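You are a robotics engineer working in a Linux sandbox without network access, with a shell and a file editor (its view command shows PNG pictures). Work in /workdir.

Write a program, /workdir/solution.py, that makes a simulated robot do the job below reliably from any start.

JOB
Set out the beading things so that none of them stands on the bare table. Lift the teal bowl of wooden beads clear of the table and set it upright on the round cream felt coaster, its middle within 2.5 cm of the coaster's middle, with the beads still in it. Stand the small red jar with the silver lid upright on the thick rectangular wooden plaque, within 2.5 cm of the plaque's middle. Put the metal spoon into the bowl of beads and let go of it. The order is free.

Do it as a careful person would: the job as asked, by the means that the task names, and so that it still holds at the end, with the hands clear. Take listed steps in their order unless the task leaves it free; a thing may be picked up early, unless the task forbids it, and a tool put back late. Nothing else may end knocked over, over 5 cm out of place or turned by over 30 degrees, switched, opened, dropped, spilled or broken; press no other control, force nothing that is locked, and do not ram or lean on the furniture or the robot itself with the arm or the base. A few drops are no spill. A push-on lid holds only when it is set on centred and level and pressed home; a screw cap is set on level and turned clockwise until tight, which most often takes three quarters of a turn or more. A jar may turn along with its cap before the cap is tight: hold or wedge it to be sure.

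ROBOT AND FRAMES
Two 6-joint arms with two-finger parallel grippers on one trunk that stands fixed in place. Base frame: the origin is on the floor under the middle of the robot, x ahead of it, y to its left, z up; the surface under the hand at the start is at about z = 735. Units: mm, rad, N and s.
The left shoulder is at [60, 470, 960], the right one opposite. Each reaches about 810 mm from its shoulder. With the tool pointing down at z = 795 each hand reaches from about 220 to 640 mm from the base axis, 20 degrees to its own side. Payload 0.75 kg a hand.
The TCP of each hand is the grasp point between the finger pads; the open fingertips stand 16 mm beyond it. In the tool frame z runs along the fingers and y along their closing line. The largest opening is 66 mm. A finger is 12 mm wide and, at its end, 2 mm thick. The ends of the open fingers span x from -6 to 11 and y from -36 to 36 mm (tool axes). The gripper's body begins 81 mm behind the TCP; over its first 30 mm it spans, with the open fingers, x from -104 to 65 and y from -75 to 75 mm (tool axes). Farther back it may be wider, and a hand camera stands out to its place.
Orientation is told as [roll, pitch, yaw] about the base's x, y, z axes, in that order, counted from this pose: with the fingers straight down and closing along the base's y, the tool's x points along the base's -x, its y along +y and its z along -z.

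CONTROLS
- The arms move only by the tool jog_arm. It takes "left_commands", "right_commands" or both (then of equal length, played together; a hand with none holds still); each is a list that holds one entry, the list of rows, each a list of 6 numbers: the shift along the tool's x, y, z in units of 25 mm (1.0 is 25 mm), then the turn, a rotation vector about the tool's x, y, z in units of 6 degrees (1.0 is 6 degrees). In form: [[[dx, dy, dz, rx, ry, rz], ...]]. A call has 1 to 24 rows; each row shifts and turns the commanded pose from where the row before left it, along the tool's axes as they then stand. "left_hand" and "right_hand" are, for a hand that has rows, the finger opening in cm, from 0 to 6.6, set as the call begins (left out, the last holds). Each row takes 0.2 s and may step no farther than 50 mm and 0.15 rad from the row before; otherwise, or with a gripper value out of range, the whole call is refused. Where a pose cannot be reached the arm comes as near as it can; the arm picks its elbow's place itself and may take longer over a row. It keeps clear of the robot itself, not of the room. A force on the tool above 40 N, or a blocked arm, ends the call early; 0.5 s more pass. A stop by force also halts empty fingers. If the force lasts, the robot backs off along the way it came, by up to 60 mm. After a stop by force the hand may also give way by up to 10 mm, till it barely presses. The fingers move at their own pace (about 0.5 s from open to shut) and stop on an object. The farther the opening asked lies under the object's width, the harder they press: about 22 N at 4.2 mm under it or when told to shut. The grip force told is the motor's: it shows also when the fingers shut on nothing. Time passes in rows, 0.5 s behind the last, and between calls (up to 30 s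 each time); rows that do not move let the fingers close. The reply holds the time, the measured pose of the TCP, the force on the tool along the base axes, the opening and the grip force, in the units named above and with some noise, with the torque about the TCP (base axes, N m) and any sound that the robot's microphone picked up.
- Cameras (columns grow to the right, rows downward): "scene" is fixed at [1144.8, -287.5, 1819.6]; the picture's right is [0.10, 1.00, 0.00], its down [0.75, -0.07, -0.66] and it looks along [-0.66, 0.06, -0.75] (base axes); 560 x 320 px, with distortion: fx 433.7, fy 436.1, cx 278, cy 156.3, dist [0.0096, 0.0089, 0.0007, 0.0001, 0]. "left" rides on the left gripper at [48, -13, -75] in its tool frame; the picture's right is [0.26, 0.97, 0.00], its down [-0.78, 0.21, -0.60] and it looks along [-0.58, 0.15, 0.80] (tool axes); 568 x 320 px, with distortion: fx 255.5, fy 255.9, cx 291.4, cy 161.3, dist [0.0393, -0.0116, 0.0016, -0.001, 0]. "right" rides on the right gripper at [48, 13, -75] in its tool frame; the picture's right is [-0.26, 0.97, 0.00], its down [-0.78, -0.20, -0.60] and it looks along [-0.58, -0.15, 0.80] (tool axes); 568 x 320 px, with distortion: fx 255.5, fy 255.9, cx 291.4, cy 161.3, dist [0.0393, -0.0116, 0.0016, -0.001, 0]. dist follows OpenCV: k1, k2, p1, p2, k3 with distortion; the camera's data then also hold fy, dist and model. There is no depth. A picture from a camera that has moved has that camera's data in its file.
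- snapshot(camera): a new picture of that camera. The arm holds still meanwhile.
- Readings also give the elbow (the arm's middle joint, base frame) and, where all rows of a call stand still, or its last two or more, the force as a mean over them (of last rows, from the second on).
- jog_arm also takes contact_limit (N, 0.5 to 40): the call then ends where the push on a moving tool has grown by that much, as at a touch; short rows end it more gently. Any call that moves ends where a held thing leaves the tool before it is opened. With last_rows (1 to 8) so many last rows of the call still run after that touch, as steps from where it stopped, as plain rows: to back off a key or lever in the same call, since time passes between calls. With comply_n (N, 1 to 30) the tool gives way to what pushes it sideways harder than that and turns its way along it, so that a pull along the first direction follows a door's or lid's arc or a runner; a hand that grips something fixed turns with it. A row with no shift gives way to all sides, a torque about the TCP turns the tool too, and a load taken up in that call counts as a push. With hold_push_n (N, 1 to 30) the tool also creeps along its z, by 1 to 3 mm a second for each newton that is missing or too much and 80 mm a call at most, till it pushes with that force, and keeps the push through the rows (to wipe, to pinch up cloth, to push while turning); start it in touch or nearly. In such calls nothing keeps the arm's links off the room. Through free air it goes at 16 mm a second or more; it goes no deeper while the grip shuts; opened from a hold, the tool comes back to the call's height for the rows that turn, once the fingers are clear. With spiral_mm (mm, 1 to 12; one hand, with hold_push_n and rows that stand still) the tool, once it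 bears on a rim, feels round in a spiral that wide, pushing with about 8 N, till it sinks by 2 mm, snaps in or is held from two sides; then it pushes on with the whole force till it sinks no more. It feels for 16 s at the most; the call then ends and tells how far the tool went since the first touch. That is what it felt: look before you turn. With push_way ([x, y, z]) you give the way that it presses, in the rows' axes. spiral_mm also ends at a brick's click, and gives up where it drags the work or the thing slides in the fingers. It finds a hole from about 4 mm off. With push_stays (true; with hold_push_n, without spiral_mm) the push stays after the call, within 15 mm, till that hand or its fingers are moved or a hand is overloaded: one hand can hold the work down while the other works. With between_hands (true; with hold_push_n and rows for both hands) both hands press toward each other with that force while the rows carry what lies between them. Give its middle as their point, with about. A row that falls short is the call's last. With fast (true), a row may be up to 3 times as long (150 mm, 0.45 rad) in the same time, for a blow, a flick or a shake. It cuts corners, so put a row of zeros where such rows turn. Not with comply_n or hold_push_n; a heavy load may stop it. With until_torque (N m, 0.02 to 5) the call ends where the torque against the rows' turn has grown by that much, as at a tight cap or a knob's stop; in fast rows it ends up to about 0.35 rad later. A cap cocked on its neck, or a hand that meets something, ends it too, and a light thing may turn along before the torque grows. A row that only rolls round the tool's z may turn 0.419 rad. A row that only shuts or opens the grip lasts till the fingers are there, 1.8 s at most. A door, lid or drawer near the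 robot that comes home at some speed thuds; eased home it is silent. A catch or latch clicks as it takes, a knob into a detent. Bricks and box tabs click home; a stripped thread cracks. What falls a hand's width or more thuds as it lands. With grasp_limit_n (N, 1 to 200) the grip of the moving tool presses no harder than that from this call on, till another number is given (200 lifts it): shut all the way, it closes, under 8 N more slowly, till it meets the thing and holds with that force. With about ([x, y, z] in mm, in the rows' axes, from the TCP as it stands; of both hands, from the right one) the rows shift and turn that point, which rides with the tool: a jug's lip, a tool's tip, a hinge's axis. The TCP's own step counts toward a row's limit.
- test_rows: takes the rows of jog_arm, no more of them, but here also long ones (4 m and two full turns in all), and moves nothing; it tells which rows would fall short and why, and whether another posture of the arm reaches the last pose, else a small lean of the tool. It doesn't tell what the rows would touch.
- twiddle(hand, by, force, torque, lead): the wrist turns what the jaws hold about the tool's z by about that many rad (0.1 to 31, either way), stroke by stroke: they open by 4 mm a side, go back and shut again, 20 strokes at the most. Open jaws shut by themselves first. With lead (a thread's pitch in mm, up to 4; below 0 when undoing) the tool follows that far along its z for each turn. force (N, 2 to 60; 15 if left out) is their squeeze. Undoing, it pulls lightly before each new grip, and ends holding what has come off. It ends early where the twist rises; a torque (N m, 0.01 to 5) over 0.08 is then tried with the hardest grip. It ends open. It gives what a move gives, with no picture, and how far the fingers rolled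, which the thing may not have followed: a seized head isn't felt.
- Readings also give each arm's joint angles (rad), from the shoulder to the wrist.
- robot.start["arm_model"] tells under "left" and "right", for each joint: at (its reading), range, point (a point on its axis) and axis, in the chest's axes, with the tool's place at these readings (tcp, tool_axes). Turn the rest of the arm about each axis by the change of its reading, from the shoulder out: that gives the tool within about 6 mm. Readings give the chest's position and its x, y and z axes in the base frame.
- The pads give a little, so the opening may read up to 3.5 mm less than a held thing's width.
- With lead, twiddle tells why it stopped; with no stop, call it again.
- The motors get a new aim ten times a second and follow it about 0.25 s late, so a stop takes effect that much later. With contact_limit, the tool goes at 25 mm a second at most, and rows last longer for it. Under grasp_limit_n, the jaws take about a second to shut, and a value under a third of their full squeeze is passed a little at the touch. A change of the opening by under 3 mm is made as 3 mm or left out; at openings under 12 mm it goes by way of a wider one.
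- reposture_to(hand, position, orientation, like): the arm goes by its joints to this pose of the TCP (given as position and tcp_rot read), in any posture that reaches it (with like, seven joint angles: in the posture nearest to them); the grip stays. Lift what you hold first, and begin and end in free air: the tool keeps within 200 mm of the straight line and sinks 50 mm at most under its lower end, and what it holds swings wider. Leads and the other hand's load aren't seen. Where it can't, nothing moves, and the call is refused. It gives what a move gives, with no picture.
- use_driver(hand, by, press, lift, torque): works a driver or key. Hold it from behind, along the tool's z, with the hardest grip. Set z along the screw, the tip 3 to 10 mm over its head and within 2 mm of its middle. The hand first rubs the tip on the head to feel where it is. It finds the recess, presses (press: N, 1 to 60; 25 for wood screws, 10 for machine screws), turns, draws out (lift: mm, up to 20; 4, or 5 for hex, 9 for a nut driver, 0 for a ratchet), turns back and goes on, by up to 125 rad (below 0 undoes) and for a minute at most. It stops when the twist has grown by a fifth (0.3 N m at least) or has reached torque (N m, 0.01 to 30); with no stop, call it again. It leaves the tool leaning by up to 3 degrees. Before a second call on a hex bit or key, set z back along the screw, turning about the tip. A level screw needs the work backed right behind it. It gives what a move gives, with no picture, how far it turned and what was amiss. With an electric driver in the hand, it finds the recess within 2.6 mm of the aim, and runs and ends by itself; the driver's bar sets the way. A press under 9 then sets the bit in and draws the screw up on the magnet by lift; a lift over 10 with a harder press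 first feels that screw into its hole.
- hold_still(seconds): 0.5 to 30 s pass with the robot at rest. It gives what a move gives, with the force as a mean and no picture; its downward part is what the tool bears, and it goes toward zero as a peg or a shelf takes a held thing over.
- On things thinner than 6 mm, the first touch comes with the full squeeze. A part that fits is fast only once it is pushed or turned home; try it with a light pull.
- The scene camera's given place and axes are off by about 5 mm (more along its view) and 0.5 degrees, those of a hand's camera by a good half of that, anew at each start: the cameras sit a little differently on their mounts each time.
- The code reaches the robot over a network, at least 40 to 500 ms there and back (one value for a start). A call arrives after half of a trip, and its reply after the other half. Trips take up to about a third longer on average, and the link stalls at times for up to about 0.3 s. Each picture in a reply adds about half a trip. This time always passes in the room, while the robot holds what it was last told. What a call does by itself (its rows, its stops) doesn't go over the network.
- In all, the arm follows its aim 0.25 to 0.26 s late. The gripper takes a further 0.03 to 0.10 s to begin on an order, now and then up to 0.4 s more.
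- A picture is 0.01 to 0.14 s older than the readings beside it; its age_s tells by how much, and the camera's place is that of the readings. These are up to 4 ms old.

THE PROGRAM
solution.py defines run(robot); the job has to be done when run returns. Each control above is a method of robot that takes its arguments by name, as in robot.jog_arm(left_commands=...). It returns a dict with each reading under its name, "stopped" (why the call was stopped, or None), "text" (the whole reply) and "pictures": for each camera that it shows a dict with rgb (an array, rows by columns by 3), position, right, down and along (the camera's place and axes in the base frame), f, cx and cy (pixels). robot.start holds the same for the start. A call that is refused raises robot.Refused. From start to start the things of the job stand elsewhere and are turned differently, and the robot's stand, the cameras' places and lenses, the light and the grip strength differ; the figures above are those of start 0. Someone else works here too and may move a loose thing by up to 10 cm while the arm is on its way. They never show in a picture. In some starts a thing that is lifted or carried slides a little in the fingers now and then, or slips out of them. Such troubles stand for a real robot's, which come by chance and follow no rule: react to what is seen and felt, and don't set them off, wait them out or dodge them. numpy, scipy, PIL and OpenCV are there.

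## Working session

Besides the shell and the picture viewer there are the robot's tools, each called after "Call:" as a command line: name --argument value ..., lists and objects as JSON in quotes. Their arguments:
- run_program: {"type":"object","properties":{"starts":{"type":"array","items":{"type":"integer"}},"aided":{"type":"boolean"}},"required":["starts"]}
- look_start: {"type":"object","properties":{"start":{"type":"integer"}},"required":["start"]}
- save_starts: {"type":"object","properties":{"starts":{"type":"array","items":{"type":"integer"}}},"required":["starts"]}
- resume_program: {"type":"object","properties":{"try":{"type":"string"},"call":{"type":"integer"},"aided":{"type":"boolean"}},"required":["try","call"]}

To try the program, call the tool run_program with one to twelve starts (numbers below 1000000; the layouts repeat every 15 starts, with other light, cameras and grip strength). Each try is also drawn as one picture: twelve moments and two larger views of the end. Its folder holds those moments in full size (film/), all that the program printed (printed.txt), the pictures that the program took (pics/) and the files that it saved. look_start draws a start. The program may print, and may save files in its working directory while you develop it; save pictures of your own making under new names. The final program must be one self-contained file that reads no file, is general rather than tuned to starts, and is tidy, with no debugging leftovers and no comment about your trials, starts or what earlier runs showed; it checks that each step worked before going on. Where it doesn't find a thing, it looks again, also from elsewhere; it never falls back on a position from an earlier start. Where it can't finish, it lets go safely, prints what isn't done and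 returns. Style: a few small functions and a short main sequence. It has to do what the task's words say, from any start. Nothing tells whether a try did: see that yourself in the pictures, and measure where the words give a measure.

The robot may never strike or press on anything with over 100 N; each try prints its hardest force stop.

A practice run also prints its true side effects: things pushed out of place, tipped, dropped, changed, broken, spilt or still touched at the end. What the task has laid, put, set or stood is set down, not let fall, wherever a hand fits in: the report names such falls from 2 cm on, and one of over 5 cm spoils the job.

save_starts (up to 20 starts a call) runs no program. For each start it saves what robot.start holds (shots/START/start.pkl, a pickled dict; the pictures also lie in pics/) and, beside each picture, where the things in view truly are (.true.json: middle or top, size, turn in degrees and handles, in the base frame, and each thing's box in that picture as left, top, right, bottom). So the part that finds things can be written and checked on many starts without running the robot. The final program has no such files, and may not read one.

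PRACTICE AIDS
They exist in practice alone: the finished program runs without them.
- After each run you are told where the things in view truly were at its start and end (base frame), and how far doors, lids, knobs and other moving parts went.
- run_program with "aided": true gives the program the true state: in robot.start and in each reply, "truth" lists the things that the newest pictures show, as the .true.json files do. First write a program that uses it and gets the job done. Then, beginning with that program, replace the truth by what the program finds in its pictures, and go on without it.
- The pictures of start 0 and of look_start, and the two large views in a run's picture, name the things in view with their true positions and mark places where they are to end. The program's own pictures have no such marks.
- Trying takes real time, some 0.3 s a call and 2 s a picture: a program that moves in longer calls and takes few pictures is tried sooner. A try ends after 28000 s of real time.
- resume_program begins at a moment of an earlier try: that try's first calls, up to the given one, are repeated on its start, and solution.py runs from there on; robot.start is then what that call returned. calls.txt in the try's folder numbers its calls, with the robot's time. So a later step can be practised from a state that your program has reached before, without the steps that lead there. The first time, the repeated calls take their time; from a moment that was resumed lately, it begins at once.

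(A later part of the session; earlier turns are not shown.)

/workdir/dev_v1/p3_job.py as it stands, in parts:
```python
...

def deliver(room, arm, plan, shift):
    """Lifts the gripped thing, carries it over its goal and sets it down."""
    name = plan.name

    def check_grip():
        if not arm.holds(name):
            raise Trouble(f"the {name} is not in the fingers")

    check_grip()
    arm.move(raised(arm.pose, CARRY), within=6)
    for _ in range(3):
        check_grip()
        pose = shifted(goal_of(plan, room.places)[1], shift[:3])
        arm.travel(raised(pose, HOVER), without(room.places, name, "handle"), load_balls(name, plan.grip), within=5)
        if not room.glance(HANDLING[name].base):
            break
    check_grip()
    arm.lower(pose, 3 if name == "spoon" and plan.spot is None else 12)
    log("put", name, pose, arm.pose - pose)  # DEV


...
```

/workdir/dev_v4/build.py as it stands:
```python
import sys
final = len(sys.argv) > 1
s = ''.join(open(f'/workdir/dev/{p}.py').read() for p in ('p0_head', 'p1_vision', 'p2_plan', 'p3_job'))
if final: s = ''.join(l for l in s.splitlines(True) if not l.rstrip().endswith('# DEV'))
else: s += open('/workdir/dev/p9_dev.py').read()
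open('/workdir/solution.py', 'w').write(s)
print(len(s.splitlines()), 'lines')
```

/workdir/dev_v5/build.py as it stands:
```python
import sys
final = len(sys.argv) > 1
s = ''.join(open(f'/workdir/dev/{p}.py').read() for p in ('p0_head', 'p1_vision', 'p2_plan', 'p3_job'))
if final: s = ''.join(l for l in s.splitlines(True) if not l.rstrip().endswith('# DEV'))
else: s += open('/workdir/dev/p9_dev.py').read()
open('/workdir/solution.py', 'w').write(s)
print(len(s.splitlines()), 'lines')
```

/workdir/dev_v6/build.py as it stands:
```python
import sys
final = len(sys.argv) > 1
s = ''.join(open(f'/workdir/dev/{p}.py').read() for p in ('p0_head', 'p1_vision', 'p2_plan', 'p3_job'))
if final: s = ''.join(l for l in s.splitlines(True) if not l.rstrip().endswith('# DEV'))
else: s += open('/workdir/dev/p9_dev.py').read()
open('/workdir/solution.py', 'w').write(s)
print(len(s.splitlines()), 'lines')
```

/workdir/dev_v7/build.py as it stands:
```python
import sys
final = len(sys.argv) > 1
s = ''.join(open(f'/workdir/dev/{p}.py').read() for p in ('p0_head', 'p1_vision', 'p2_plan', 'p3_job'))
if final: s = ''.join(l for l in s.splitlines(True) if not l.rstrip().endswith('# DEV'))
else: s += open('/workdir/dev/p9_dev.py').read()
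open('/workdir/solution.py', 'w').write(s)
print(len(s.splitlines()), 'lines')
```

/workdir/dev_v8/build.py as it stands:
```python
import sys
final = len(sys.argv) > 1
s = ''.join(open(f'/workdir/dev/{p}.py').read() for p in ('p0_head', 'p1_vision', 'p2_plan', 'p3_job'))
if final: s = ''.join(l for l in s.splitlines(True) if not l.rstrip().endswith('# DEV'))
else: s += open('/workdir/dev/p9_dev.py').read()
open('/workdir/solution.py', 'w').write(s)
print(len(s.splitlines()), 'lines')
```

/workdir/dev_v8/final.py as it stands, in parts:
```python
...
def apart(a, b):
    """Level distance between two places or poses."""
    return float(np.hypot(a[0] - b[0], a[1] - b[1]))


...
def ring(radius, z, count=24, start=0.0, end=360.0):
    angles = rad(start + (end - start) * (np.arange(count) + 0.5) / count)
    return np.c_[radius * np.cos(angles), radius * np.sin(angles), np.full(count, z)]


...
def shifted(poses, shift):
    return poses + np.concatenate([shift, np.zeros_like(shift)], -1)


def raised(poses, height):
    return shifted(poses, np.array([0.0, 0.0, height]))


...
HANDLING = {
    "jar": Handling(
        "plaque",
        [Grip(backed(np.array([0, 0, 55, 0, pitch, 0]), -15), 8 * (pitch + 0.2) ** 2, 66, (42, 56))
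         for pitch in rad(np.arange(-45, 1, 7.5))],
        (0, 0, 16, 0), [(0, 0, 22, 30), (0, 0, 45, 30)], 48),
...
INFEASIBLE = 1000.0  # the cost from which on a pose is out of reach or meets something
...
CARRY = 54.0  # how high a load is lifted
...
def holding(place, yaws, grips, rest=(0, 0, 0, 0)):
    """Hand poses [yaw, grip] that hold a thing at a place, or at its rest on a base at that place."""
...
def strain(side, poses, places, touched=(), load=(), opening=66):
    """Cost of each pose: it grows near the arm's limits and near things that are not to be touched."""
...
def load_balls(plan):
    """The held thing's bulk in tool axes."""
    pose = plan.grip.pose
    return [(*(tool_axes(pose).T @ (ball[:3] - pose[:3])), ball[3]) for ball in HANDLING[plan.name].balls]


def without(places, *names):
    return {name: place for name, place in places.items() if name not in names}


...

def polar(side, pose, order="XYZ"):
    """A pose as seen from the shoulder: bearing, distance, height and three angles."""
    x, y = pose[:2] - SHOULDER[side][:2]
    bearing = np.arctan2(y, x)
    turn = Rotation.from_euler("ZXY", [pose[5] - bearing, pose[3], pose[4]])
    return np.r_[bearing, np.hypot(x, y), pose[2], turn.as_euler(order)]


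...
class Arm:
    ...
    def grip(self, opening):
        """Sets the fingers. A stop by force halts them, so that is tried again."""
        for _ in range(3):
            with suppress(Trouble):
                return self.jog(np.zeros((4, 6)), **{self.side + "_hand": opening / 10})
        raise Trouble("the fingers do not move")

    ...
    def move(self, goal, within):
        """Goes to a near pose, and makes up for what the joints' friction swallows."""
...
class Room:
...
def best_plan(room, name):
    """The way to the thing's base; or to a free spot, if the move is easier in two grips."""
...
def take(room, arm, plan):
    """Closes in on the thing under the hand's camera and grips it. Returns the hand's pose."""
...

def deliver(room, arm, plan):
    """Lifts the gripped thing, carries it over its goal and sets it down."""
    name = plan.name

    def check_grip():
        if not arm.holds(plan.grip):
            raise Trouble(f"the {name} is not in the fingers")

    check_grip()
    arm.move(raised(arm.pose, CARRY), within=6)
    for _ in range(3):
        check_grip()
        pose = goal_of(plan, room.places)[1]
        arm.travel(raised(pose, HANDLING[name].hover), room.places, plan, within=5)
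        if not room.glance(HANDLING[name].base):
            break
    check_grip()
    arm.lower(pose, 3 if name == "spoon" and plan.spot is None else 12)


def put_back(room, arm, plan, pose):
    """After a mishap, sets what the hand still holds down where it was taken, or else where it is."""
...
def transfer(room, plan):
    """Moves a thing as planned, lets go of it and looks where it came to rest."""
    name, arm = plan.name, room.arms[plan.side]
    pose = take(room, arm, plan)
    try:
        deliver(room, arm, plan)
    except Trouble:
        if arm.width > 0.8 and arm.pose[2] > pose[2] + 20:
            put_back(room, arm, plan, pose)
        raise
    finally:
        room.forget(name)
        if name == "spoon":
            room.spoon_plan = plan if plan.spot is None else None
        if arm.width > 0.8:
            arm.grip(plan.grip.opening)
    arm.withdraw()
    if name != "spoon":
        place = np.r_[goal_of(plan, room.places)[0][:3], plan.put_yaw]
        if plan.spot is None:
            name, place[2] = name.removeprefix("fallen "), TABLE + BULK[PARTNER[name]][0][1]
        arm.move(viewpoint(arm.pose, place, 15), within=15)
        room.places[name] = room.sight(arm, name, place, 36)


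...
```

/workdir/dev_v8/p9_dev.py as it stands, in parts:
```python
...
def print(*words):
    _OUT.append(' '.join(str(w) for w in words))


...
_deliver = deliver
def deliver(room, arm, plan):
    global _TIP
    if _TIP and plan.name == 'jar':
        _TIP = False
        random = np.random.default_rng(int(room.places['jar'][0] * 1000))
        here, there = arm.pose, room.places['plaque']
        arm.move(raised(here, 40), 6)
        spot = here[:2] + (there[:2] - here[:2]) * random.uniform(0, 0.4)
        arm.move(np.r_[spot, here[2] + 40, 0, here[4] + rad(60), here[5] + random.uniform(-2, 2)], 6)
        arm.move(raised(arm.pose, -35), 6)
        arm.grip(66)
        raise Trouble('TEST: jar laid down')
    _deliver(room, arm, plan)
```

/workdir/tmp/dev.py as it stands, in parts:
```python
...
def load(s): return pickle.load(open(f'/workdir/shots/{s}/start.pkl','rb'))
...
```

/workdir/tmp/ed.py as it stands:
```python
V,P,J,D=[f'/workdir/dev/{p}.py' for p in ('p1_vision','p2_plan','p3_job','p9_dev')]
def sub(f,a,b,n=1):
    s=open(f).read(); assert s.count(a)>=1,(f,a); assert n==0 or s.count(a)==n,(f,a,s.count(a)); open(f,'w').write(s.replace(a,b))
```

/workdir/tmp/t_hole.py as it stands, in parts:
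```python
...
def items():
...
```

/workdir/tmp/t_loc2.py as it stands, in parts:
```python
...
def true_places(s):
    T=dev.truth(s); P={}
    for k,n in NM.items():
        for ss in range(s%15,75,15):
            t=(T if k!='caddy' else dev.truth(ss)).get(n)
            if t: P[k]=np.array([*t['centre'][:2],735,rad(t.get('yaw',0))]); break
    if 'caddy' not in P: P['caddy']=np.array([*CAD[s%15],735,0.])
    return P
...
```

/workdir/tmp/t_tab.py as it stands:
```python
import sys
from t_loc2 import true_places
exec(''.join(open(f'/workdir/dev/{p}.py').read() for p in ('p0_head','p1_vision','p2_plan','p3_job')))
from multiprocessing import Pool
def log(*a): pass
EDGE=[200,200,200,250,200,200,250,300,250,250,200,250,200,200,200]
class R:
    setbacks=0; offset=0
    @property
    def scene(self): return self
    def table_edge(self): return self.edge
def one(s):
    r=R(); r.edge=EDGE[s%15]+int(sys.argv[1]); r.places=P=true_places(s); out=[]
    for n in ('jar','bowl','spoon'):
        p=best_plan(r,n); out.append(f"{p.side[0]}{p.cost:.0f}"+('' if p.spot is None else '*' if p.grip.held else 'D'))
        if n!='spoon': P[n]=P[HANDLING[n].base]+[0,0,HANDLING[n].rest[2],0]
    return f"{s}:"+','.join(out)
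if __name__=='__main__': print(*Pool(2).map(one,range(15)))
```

```bash
cd /workdir/runs/036_start154; python - <<'EOF'
import json
M=json.load(open('pics.json'))
print(M[0]['truth']['caddy'])
last=None
for m in M:
    c=m['truth']['caddy']; s=m['truth']['spoon']
    k=json.dumps({a:b for a,b in c.items() if a not in('box','name')})
    if m['camera']=='scene': print(m['n'], s['centre'], s.get('yaw'), k if k!=last else ''); last=k
EOF
grep -n -B3 -A1 "STOP" log.txt | sed 's/  */ /g' | cut -c1-150 | grep -v "^--" | grep -v grasp | head -60
```

```text
{'name': 'turning tool caddy basket', 'centre': [604.0, 335.0, 804.0], 'handles': [[604.0, 335.0, 1105.0]], 'moves': 'turns', 'axis': [0.0, 0.0, 1.0], 'pivot': [604.0, 335.0, 755.0], 'now': 0.0, 'shut_open': [0.0, 360.0]}
1 [559.0, 147.0, 742.0] -137.0 {"centre": [604.0, 335.0, 804.0], "handles": [[604.0, 335.0, 1105.0]], "moves": "turns", "axis": [0.0, 0.0, 1.0], "pivot": [604.0, 335.0, 755.0], "now": 0.0, "shut_open": [0.0, 360.0]}
2 [559.0, 147.0, 742.0] -137.0 
87 [552.0, 151.0, 742.0] -137.0 {"centre": [604.0, 335.0, 804.0], "handles": [[604.0, 335.0, 1105.0]], "moves": "turns", "axis": [0.0, 0.0, 1.0], "pivot": [604.0, 335.0, 755.0], "now": -1.3, "shut_open": [0.0, 360.0]}
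171 [544.0, 155.0, 742.0] -137.0 {"centre": [604.0, 335.0, 804.0], "handles": [[604.0, 335.0, 1105.0]], "moves": "turns", "axis": [0.0, 0.0, 1.0], "pivot": [604.0, 335.0, 755.0], "now": -2.7, "shut_open": [0.0, 360.0]}
249 [537.0, 160.0, 742.0] -140.0 {"centre": [604.0, 336.0, 804.0], "handles": [[604.0, 336.0, 1105.0]], "moves": "turns", "axis": [0.0, 0.0, 1.0], "pivot": [604.0, 336.0, 755.0], "now": -3.7, "shut_open": [0.0, 360.0]}
324 [528.0, 166.0, 742.0] -140.0 {"centre": [604.0, 336.0, 804.0], "handles": [[604.0, 336.0, 1105.0]], "moves": "turns", "axis": [0.0, 0.0, 1.0], "pivot": [604.0, 336.0, 755.0], "now": -5.2, "shut_open": [0.0, 360.0]}
343 [528.0, 166.0, 742.0] -140.0 
345 [528.0, 166.0, 742.0] -140.0 
421 [521.0, 172.0, 742.0] -138.0 {"centre": [604.0, 336.0, 804.0], "handles": [[604.0, 336.0, 1105.0]], "moves": "turns", "axis": [0.0, 0.0, 1.0], "pivot": [604.0, 336.0, 755.0], "now": -7.3, "shut_open": [0.0, 360.0]}
423 [521.0, 172.0, 742.0] -138.0 
506 [512.0, 177.0, 742.0] -138.0 {"centre": [604.0, 336.0, 804.0], "handles": [[604.0, 336.0, 1105.0]], "moves": "turns", "axis": [0.0, 0.0, 1.0], "pivot": [604.0, 336.0, 755.0], "now": -10.6, "shut_open": [0.0, 360.0]}
509 [512.0, 177.0, 742.0] -138.0 
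531 [512.0, 177.0, 742.0] -138.0 
534 [512.0, 177.0, 742.0] -138.0 
583 [508.0, 177.0, 742.0] -140.0 
585 [508.0, 177.0, 742.0] -140.0 
593 [508.0, 177.0, 742.0] -140.0 
596 [508.0, 177.0, 742.0] -140.0 
605 [508.0, 177.0, 742.0] -140.0 
608 [508.0, 177.0, 742.0] -140.0 
617 [508.0, 177.0, 742.0] -140.0 
619 [508.0, 177.0, 742.0] -140.0 
627 [508.0, 177.0, 742.0] -140.0 
630 [508.0, 177.0, 742.0] -140.0 
639 [508.0, 177.0, 742.0] -140.0 
642 [508.0, 177.0, 742.0] -140.0 
651 [508.0, 177.0, 742.0] -140.0 
653 [508.0, 177.0, 742.0] -140.0 
661 [508.0, 177.0, 742.0] -140.0 
664 [508.0, 177.0, 742.0] -140.0 
673 [508.0, 177.0, 742.0] -140.0 
676 [508.0, 177.0, 742.0] -140.0 
685 [508.0, 177.0, 742.0] -140.0 
687 [508.0, 177.0, 742.0] -140.0 
695 [508.0, 177.0, 742.0] -140.0 
698 [508.0, 177.0, 742.0] -140.0 
707 [508.0, 177.0, 742.0] -140.0 
710 [508.0, 177.0, 742.0] -140.0 
719 [508.0, 177.0, 742.0] -140.0 
721 [508.0, 177.0, 742.0] -140.0 
796 [503.0, 180.0, 742.0] -136.0 {"centre": [603.0, 336.0, 804.0], "handles": [[603.0, 336.0, 1105.0]], "moves": "turns", "axis": [0.0, 0.0, 1.0], "pivot": [603.0, 336.0, 755.0], "now": -11.0, "shut_open": [0.0, 360.0]}
799 [503.0, 180.0, 742.0] -136.0 
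873 [493.0, 184.0, 742.0] -133.0 {"centre": [603.0, 336.0, 804.0], "handles": [[603.0, 336.0, 1105.0]], "moves": "turns", "axis": [0.0, 0.0, 1.0], "pivot": [603.0, 336.0, 755.0], "now": -12.3, "shut_open": [0.0, 360.0]}
950 [480.0, 193.0, 742.0] -127.0 {"centre": [603.0, 336.0, 804.0], "handles": [[603.0, 336.0, 1105.0]], "moves": "turns", "axis": [0.0, 0.0, 1.0], "pivot": [603.0, 336.0, 755.0], "now": -16.0, "shut_open": [0.0, 360.0]}
60- #45 l t301.5 n4 [551.1, 138.0, 753.8] [ 10 36 -134] F [-9.0, 7.5, 9.0] w 5.0 25.8 HELD spoon [ 3. -5. 16.] tilt 14 
61- #46 l t303.2 n5 [546.3, 141.2, 774.3] [ 8 36 -136] F [19.3, -19.0, -11.9] w 5.0 25.7 HELD spoon [ 3. -4. 16.] tilt 12 
62: #47 l t304.7 n3 [544.7, 141.5, 783.2] [ 8 35 -136] F [6.3, -7.6, -0.6] w 5.0 25.8 HELD spoon [ 3. -4. 15.] tilt 15 STOP stopped in row 3 (left han
63- #48 l t305.5 n1 [544.9, 141.4, 783.2] [ 8 35 -136] F [-1.1, 0.7, 2.3] w 5.0 25.8 HELD spoon [ 3. -5. 15.] tilt 15 
154- #127 l t390.1 n5 [539.8, 147.3, 778.6] [ 8 35 -136] F [18.1, -17.4, -12.0] w 5.0 25.7 HELD spoon [ 2. -4. 14.] tilt 10 
155- #128 l t391.3 n3 [538.2, 147.3, 784.4] [ 7 35 -136] F [13.7, -13.5, -21.9] w 5.3 25.5 HELD spoon [ 2. -5. 13.] tilt 16 
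156- #129 l t392.5 n3 [538.2, 147.0, 785.3] [ 8 35 -135] F [13.3, -12.9, -31.6] w 5.3 26.1 HELD spoon [ 2. -5. 14.] tilt 17 
157: #130 l t393.4 n3 [537.8, 146.8, 785.0] [ 8 35 -135] F [3.6, -4.8, -0.9] w 5.3 25.7 HELD spoon [ 2. -5. 14.] tilt 17 STOP stopped in row 2 (left h
158- #131 l t394.3 n1 [538.1, 146.6, 784.8] [ 8 35 -135] F [5.8, -5.6, 1.2] w 5.3 25.7 HELD spoon [ 2. -5. 14.] tilt 17 
331- #280 l t556.9 n4 [538.2, 160.6, 753.0] [ 0 36 -143] F [-11.2, 10.4, 9.0] w 5.8 26.0 HELD spoon [-7. -4. 8.] tilt 10 
332- #281 l t558.5 n5 [532.5, 164.8, 774.7] [ -3 35 -144] F [17.1, -16.7, -13.2] w 5.8 26.1 HELD spoon [-6. -4. 6.] tilt 10 
333: #282 l t559.9 n3 [531.5, 164.1, 782.8] [ -3 35 -144] F [4.9, -6.5, -0.3] w 5.8 26.1 HELD spoon [-4. -4. 4.] tilt 19 STOP stopped in row 3 (left h
334- #283 l t560.7 n1 [532.0, 163.6, 782.8] [ -2 35 -144] F [3.1, -4.1, 1.7] w 5.8 26.1 HELD spoon [-4. -4. 4.] tilt 19 
452- #377 l t676.7 n4 [520.2, 154.0, 753.5] [ -9 36 -147] F [-8.6, 8.2, 10.2] w 4.6 26.0 HELD spoon [ 4. -4. 18.] tilt 12 
453- #378 l t678.3 n5 [513.7, 157.7, 772.8] [ -12 35 -148] F [20.0, -20.6, -14.0] w 4.3 26.2 HELD spoon [ 4. -3. 18.] tilt 15 
454: #379 l t679.6 n3 [513.2, 159.2, 779.3] [ -12 35 -148] F [7.9, -10.1, -0.6] w 4.8 26.0 HELD spoon [ 3. -4. 18.] tilt 10 STOP stopped in row 3 (lef
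455- #380 l t680.5 n1 [513.5, 158.5, 778.9] [ -12 35 -148] F [1.1, -2.6, 2.1] w 4.8 26.3 HELD spoon [ 3. -3. 19.] tilt 10 
555- #465 l t780.8 n4 [510.6, 160.1, 753.5] [ 10 36 -136] F [-7.7, 7.7, 9.2] w 4.6 25.9 HELD spoon [ 6. -6. 18.] tilt 18 
556- #466 l t782.5 n5 [505.7, 164.4, 776.6] [ 7 35 -138] F [14.2, -14.0, -15.1] w 4.8 26.3 HELD spoon [ 5. -6. 17.] tilt 16 
557- #467 l t783.7 n3 [501.0, 166.3, 778.5] [ 6 35 -138] F [13.5, -13.4, -29.2] w 4.8 26.6 HELD spoon [ 5. -6. 17.] tilt 12 
558: #468 l t784.7 n3 [500.9, 166.3, 778.6] [ 6 35 -138] F [-1.4, -0.2, -0.1] w 4.8 25.4 HELD spoon [ 5. -6. 17.] tilt 12 STOP stopped in row 3 (left 
559- #469 l t785.6 n1 [500.8, 166.3, 778.5] [ 6 35 -138] F [0.8, -2.5, 1.2] w 4.8 25.8 HELD spoon [ 5. -6. 17.] tilt 12 
681- #565 l t918.0 n1 [503.4, 161.7, 753.8] [ -9 36 -144] F [-3.0, 2.9, 7.2] w 13.7 0.0 
683- #566 l t919.6 n4 [503.5, 161.5, 753.5] [ -9 36 -144] F [-4.4, 4.5, 7.5] w 4.8 25.9 HELD spoon [ 6. -5. 20.] tilt 1 
684: #567 l t922.0 n5 [499.7, 165.5, 783.0] [ -11 35 -146] F [-6.7, 6.1, 0.5] w 0.0 20.2 HELD spoon [-13. 3. 41.] tilt 13 STOP stopped in row 5 (left 
685-Trying again: stopped in row 5 (left hand): the held thing left the tool; the commanded pose is now the measured one
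1017- #754 l t1389.7 n4 [506.1, 168.3, 753.7] [ -9 36 -145] F [-12.0, 11.6, 10.5] w 5.3 26.1 HELD spoon [-1. -4. 15.] tilt 9 
1018- #755 l t1391.3 n5 [501.2, 172.2, 773.6] [ -12 35 -147] F [20.0, -20.2, -15.3] w 5.3 26.0 HELD spoon [-0. -4. 14.] tilt 10 
1019: #756 l t1392.5 n3 [499.2, 172.0, 781.5] [ -12 35 -146] F [2.9, -3.9, 2.1] w 5.3 26.2 HELD spoon [-1. -4. 13.] tilt 15 STOP stopped in row 3 (lef
1020- #757 l t1393.3 n1 [499.7, 171.4, 781.3] [ -12 35 -146] F [-2.4, 1.3, 3.5] w 5.3 26.1 HELD spoon [-1. -4. 13.] tilt 15 
1036- #773 l t1407.1 n1 [502.4, 170.5, 754.1] [ -12 35 -146] F [-10.3, 8.0, 21.8] w 5.3 26.5 HELD spoon [-2. -4. 15.] tilt 3 
1037- #774 l t1407.9 n1 [502.5, 170.4, 754.1] [ -12 35 -146] F [-4.7, 2.6, 18.0] w 5.3 26.2 HELD spoon [-2. -4. 15.] tilt 3 
1038-lower [8.7 8.7 8.6 8.6 8.5 8.5 8.3] [13.8 17.9 20.1 21.9 21.8] 8.2 18 
1039: #775 l t1408.9 n4 [497.7, 175.5, 755.8] [ -13 35 -145] F [-2.6, 2.5, 2.2] w 23.5 0.1 STOP stopped in row 1 (left hand): the force on the tool pa
1040- #776 l t1410.3 n4 [498.0, 175.4, 755.8] [ -13 35 -146] F [-3.6, 2.6, 2.0] w 31.2 0.0 
1111- #833 l t1488.6 n4 [505.6, 176.5, 753.4] [ -10 36 -144] F [-12.8, 12.6, 10.7] w 5.5 26.2 HELD spoon [-7. -3. 9.] tilt 8 
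1112- #834 l t1490.2 n5 [497.3, 181.1, 771.5] [ -13 35 -146] F [17.4, -18.7, -14.4] w 5.3 26.0 HELD spoon [-6. -3. 9.] tilt 6 
1113: #835 l t1491.5 n4 [497.4, 181.6, 774.8] [ -13 34 -146] F [4.9, -6.4, -1.3] w 5.5 26.1 HELD spoon [-6. -3. 8.] tilt 9 STOP stopped in row 4 (left
1114- #836 l t1492.4 n1 [497.5, 181.4, 774.5] [ -13 34 -146] F [-0.6, -0.9, 1.0] w 5.5 25.7 HELD spoon [-7. -3. 9.] tilt 9 
1128- #850 l t1504.2 n1 [497.4, 180.2, 753.4] [ -13 35 -146] F [-20.2, 8.9, 23.2] w 5.3 25.8 HELD spoon [-8. -3. 9.] tilt 12 
1129- #851 l t1505.0 n1 [497.5, 180.1, 753.4] [ -12 35 -146] F [-9.0, -0.3, 19.1] w 5.3 26.1 HELD spoon [-8. -2. 9.] tilt 12 
1130-lower [15.4 15. 14.8 7.5 7.5 7.5 7.4] [18.6 14.8 16.8 20.5 23.2] 14.8 16 
1131: #852 l t1506.0 n4 [494.8, 183.8, 755.9] [ -13 35 -145] F [3.0, -3.3, -0.3] w 20.6 0.1 STOP stopped in row 1 (left hand): the force on the tool p
1132- #853 l t1507.4 n4 [495.6, 183.6, 755.7] [ -13 35 -145] F [3.3, -4.0, 0.4] w 31.7 0.1 
1192- #903 l t1568.8 n4 [490.8, 182.2, 756.7] [ 1 -45 48] F [-17.8, 10.1, 21.0] w 18.0 10.4 HELD spoon [ 8. 1. 12.] tilt 18 
1193- #904 l t1569.6 n1 [490.8, 182.2, 756.7] [ 1 -45 48] F [-18.4, 10.2, 22.0] w 18.0 9.4 HELD spoon [ 8. 1. 12.] tilt 18 
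1195: #905 l t1570.5 n4 [489.6, 183.0, 756.9] [ 1 -45 48] F [-7.1, 7.6, 1.3] w 11.8 0.2 STOP stopped in row 1 (left hand): the force on the tool passe
1196- #906 l t1572.1 n4 [489.5, 182.9, 756.9] [ 1 -45 49] F [-3.7, 4.3, 1.6] w 5.5 26.2 HELD spoon [ 9. 4. 13.] tilt 4 
1197- #907 l t1573.7 n5 [485.4, 187.3, 785.1] [ 4 -45 47] F [17.0, -18.2, -20.0] w 5.5 25.8 HELD spoon [ 7. 5. 11.] tilt 15 
1198: #908 l t1575.2 n3 [480.7, 189.0, 785.5] [ 6 -45 46] F [0.5, -2.6, -1.1] w 5.3 25.1 HELD spoon [ 7. 5. 11.] tilt 15 STOP stopped in row 3 (left h
1199- #909 l t1576.0 n1 [480.9, 188.8, 785.3] [ 6 -45 46] F [-2.2, 0.8, 1.0] w 5.5 26.1 HELD spoon [ 8. 5. 12.] tilt 15 
```

```bash
cd /workdir; cp -r dev dev_v9; cd tmp; python - <<'EOF'
from ed import *
sub(P, '''def polar(side, pose, order="XYZ"):''', '''def way_out(plan, pose, places):
    """The level shift after which the held thing can rise without catching under a neighbour's rim."""
    shifts = np.vstack([ring(distance, 0, 16) for distance in (0, 15, 30, 45, 60)])
    costs = strain(plan.side, shifted(raised(pose, 10), shifts), without(places, plan.name, "handle"),
                   touched=("coaster", "plaque", "spoon"), load=load_balls(plan), opening=plan.grip.held[1])
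    return shifts[0 if costs[0] < INFEASIBLE else (costs + np.linalg.norm(shifts, axis=1) / 10).argmin()]


def polar(side, pose, order="XYZ"):''')
sub(J, '''def deliver(room, arm, plan):
    """Lifts the gripped thing, carries it over its goal and sets it down."""
    name = plan.name
''', '''def deliver(room, arm, plan):
    """Lifts the gripped thing, carries it over its goal and sets it down."""
    name, shift = plan.name, way_out(plan, arm.pose, room.places)
    log("wayout", name, shift)  # DEV
''')
sub(J, '''    check_grip()
    arm.move(raised(arm.pose, CARRY), within=6)
''', '''    check_grip()
    lifted = shifted(raised(arm.pose, CARRY), shift)
    if shift.any():
        arm.move(raised(lifted, 8 - CARRY), within=8)
    arm.move(lifted, within=6)
''')
EOF
cat > t_out.py <<'EOF'
import sys
sys.argv=['',0]
from t_tab import *
np.set_printoptions(precision=0,suppress=True)
def one(s):
    r=R(); r.edge=EDGE[s%15]; r.places=P=true_places(s); out=[]
    out.append('d caddy: '+' '.join(f"{n[:2]}{apart(P[n],P['caddy']):.0f}" for n in ('jar','bowl','spoon','coaster','plaque')))
    sp=P['spoon']; out.append('ends %d %d'%tuple(apart(sp[:2]+k*70*np.array([np.cos(sp[3]),np.sin(sp[3])]),P['caddy']) for k in (-1,1)))
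    for n in ('jar','bowl','spoon'):
        p=best_plan(r,n)
        if p.grip.held:
            pose=holding(P[n],p.pick_yaw,p.grip.pose)[0,0]
            out.append(f"{n} {way_out(p,pose,P)[:2]}")
        if n!='spoon': P[n]=P[HANDLING[n].base]+[0,0,HANDLING[n].rest[2],0]
    return f"{s}: "+', '.join(out)
if __name__=='__main__': print(*Pool(2).map(one,range(15)),sep='\n')
EOF
python t_out.py
```

```text
0: d caddy: ja670 bo400 sp390 co552 pl387, ends 325 455, jar [0. 0.], bowl [0. 0.], spoon [0. 0.]
1: d caddy: ja595 bo358 sp284 co495 pl522, ends 306 277, jar [0. 0.], bowl [0. 0.], spoon [0. 0.]
2: d caddy: ja654 bo350 sp299 co574 pl554, ends 359 242, jar [0. 0.], bowl [0. 0.], spoon [0. 0.]
3: d caddy: ja679 bo424 sp257 co622 pl369, ends 269 262, jar [0. 0.], bowl [0. 0.], spoon [0. 0.]
4: d caddy: ja712 bo494 sp206 co631 pl551, ends 148 269, jar [0. 0.], bowl [0. 0.], spoon [-50. -33.]
5: d caddy: ja727 bo420 sp219 co622 pl520, ends 158 283, jar [0. 0.], bowl [0. 0.], spoon [ -6. -29.]
6: d caddy: ja636 bo323 sp236 co575 pl449, ends 305 166, jar [0. 0.], bowl [0. 0.], spoon [0. 0.]
7: d caddy: ja635 bo393 sp427 co542 pl603, ends 388 473, jar [0. 0.], bowl [0. 0.], spoon [0. 0.]
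8: d caddy: ja628 bo389 sp254 co528 pl443, ends 255 271, jar [0. 0.], bowl [0. 0.], spoon [0. 0.]
9: d caddy: ja711 bo404 sp286 co595 pl591, ends 228 348, jar [0. 0.], bowl [0. 0.], spoon [0. 0.]
10: d caddy: ja598 bo402 sp266 co667 pl493, ends 324 213, jar [0. 0.], bowl [0. 0.], spoon [0. 0.]
11: d caddy: ja709 bo328 sp254 co573 pl565, ends 323 183, jar [0. 0.], bowl [0. 0.], spoon [0. 0.]
12: d caddy: ja737 bo313 sp253 co569 pl503, ends 322 185, jar [0. 0.], bowl [0. 0.], spoon [0. 0.]
13: d caddy: ja688 bo390 sp260 co656 pl531, ends 191 329, jar [0. 0.], bowl [0. 0.], spoon [0. 0.]
14: d caddy: ja674 bo396 sp345 co589 pl501, ends 393 305, jar [0. 0.], bowl [0. 0.]
```

```bash
cd /workdir/tmp; python - <<'EOF'
from ed import *
sub(J, '''def deliver(room, arm, plan):
    """Lifts the gripped thing, carries it over its goal and sets it down."""
    name, shift = plan.name, way_out(plan, arm.pose, room.places)
''', '''def deliver(room, arm, plan, shift):
    """Draws the gripped thing clear by the shift, lifts it, carries it over its goal and sets it down."""
    name = plan.name
''')
sub(J, '''    pose = take(room, arm, plan)
    try:
        deliver(room, arm, plan)
    except Trouble:
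        if arm.width > 0.8 and arm.pose[2] > pose[2] + 20:
            put_back(room, arm, plan, pose)
''', '''    pose = take(room, arm, plan)
    shift = way_out(plan, pose, room.places)
    try:
        deliver(room, arm, plan, shift)
    except Trouble:
        if arm.width > 0.8 and arm.pose[2] > pose[2] + 20:
            put_back(room, arm, plan, shifted(pose, shift))
''')
sub(D, 'def deliver(room, arm, plan):', 'def deliver(room, arm, plan, shift):')
sub(D, '    _deliver(room, arm, plan)', '    _deliver(room, arm, plan, shift)')
EOF
cd ..; python dev/build.py
```

```text
1036 lines
```

Call:
resume_program --try "034_start154" --call 216 --aided true

```text
start 154: the program ran to its end; ended at 446 s after 161 calls; force stops 0; side effects: none; picture: runs/037_start154/film.png
truly, at the start (base frame, mm): wood bead bowl middle [298.0, -53.0, 763.0], turned 6.0 degrees; wool coaster middle [305.0, -221.0, 741.0], turned -180.0 degrees; bead jar middle [387.0, -343.0, 768.0], turned 24.0 degrees; wooden plaque middle [587.0, -216.0, 743.0], turned -100.0 degrees; bead spoon middle [560.0, 134.0, 742.0], turned -131.0 degrees; black caddy cup middle [537.0, 297.0, 827.0], turned -90.0 degrees; black caddy cup middle [643.0, 268.0, 827.0], turned -90.0 degrees; felt pen middle [535.0, 382.0, 860.0], turned -90.0 degrees; paint bottle middle [750.0, 45.0, 784.0], turned -140.0 degrees; felt pen middle [587.0, 372.0, 860.0], turned -91.0 degrees; turning tool caddy basket middle [604.0, 335.0, 804.0], turned to -0.0 degrees (shut 0.0, open 360.0)
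truly, at the end (base frame, mm): wood bead bowl middle [300.0, -224.0, 775.0], turned 25.0 degrees; wool coaster middle [305.0, -221.0, 741.0], turned -180.0 degrees; bead jar middle [584.0, -215.0, 784.0], turned 134.0 degrees; wooden plaque middle [587.0, -216.0, 743.0], turned -100.0 degrees; bead spoon middle [283.0, -241.0, 790.0], turned 40.0 degrees; felt pen middle [545.0, 434.0, 860.0], turned -91.0 degrees; felt pen middle [535.0, 382.0, 860.0], turned -90.0 degrees; felt pen middle [596.0, 424.0, 860.0], turned -90.0 degrees; felt pen middle [587.0, 372.0, 860.0], turned -91.0 degrees; black caddy cup middle [566.0, 403.0, 827.0], turned -90.0 degrees; black caddy cup middle [537.0, 297.0, 827.0], turned -90.0 degrees; felt pen middle [651.0, 405.0, 860.0], turned -91.0 degrees; felt pen middle [641.0, 353.0, 860.0], turned -90.0 degrees; turning tool caddy basket middle [604.0, 335.0, 804.0], turned to 0.0 degrees (shut 0.0, open 360.0); chipboard picture postcard middle [580.0, -560.0, 736.0], turned -90.0 degrees; felt pen middle [703.0, 395.0, 860.0], turned -90.0 degrees
truly, parts that move: turning tool caddy basket turns from 0 (shut) to 360 (open) degrees: -0 at the start, -0 to -0 on the way, 0 at the end
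```

```bash
cd /workdir; python tmp/sm.py 037 | cut -c1-300; grep -n -A8 "^grasp" runs/037_start154/log.txt | sed 's/  */ /g' | cut -c1-160 | head -24; grep -n "way_out\|shift" dev/p3_job.py
```

```text
037_start154 calls 160 Fmax 36 jar 3 bowl 6 spoon 25 
  spoon/l12* sp:1.39[-1,-1] sp:1.37[0,0] grasp+6 put-3 
  spoon/r1 bo:1.04[-5,8] sp:1.24[-5,4] sp:1.21[0,14] grasp+0 put-4 ha:0.66
56:grasp spoon [550.27 140.3 747.82 0.14 0.63 -2.44] [ 0.63 -1.1 6.18 0. -0. 0. ] 
57- #42 l t299.8 n4 [552.2, 137.7, 753.6] [ 11 36 -133] F [-0.4, -2.8, 6.1] w 5.0 25.7 HELD spoon [ 3. -4. 16.] tilt 18 
58-wayout spoon [-49.89 -33.33 0. ] 
59- #43 l t301.6 n6 [507.4, 109.4, 753.5] [ 10 36 -134] F [16.2, -14.5, -0.9] w 5.0 25.9 HELD spoon [ 3. -5. 15.] tilt 16 
60- #44 l t302.5 n1 [497.8, 104.5, 753.5] [ 10 36 -134] F [15.4, -16.3, -5.4] w 5.0 25.5 HELD spoon [ 3. -6. 16.] tilt 15 
61- #45 l t303.5 n1 [495.9, 105.2, 753.9] [ 10 35 -134] F [3.9, -5.0, -6.1] w 5.0 25.8 HELD spoon [ 2. -5. 16.] tilt 16 
62- #46 l t304.3 n1 [501.1, 104.1, 760.1] [ 10 35 -133] F [-6.5, 7.5, -5.3] w 5.0 26.1 HELD spoon [ 3. -5. 15.] tilt 16 
63- #47 l t305.8 n4 [504.6, 102.3, 806.3] [ 11 35 -133] F [15.1, -17.9, -8.6] w 5.0 26.0 HELD spoon [ 3. -5. 15.] tilt 17 
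64- #48 l t311.2 n24 [407.0, 22.0, 800.7] [ -3 -14 -37] F [14.0, -17.3, -3.2] w 5.0 25.6 HELD spoon [ 3. 1. 11.] tilt 46 
--
154:grasp spoon [280.64 -55.14 751. 0. 0. 1.08] [-2.84 1.74 0.4 0.01 0. 0. ] 
155- #125 r t401.0 n4 [276.2, -52.5, 751.5] [ 0 0 62] F [-4.1, -2.3, 8.8] w 5.5 25.7 HELD spoon [-5. -5. 9.] tilt 11 
156-wayout spoon [0. 0. 0.] 
157- #126 r t402.7 n5 [275.0, -61.6, 784.8] [ 0 2 62] F [-0.8, -0.1, -8.3] w 5.5 26.0 HELD spoon [-5. -4. 10.] tilt 12 
158- #127 r t403.7 n2 [278.6, -54.2, 805.4] [ 0 0 62] F [3.1, 1.4, -8.1] w 5.5 26.0 HELD spoon [-5. -5. 9.] tilt 12 
159- #128 r t407.6 n16 [269.4, -235.7, 853.1] [ 1 20 45] F [5.7, 7.1, -0.3] w 5.5 26.0 HELD spoon [-6. -5. 8.] tilt 25 
160- #129 r t408.4 n1 [269.8, -239.5, 850.5] [ 0 21 45] F [-1.3, -0.2, 3.7] w 5.5 26.5 HELD spoon [-6. -6. 8.] tilt 26 
161- #130 r t409.2 n1 [269.3, -243.1, 843.1] [ 0 22 45] F [-5.6, -4.7, 1.3] w 5.5 26.3 HELD spoon [-6. -5. 8.] tilt 27 
162-#131 snap scene {'bowl': (300, -225, 775, 0), 'coaster': (304, -221, 741, 0), 'jar': (584, -215, 784, 0), 'plaque': (587, -216, 743, 0), 'spoon': (275, -245
197:        """Takes another offset of the scene camera's reckoning, and shifts all places along."""
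327:def deliver(room, arm, plan, shift):
328:    """Draws the gripped thing clear by the shift, lifts it, carries it over its goal and sets it down."""
330:    log("wayout", name, shift)  # DEV
337:    lifted = shifted(raised(arm.pose, CARRY), shift)
338:    if shift.any():
365:    shift = way_out(plan, pose, room.places)
367:        deliver(room, arm, plan, shift)
370:            put_back(room, arm, plan, shifted(pose, shift))
```

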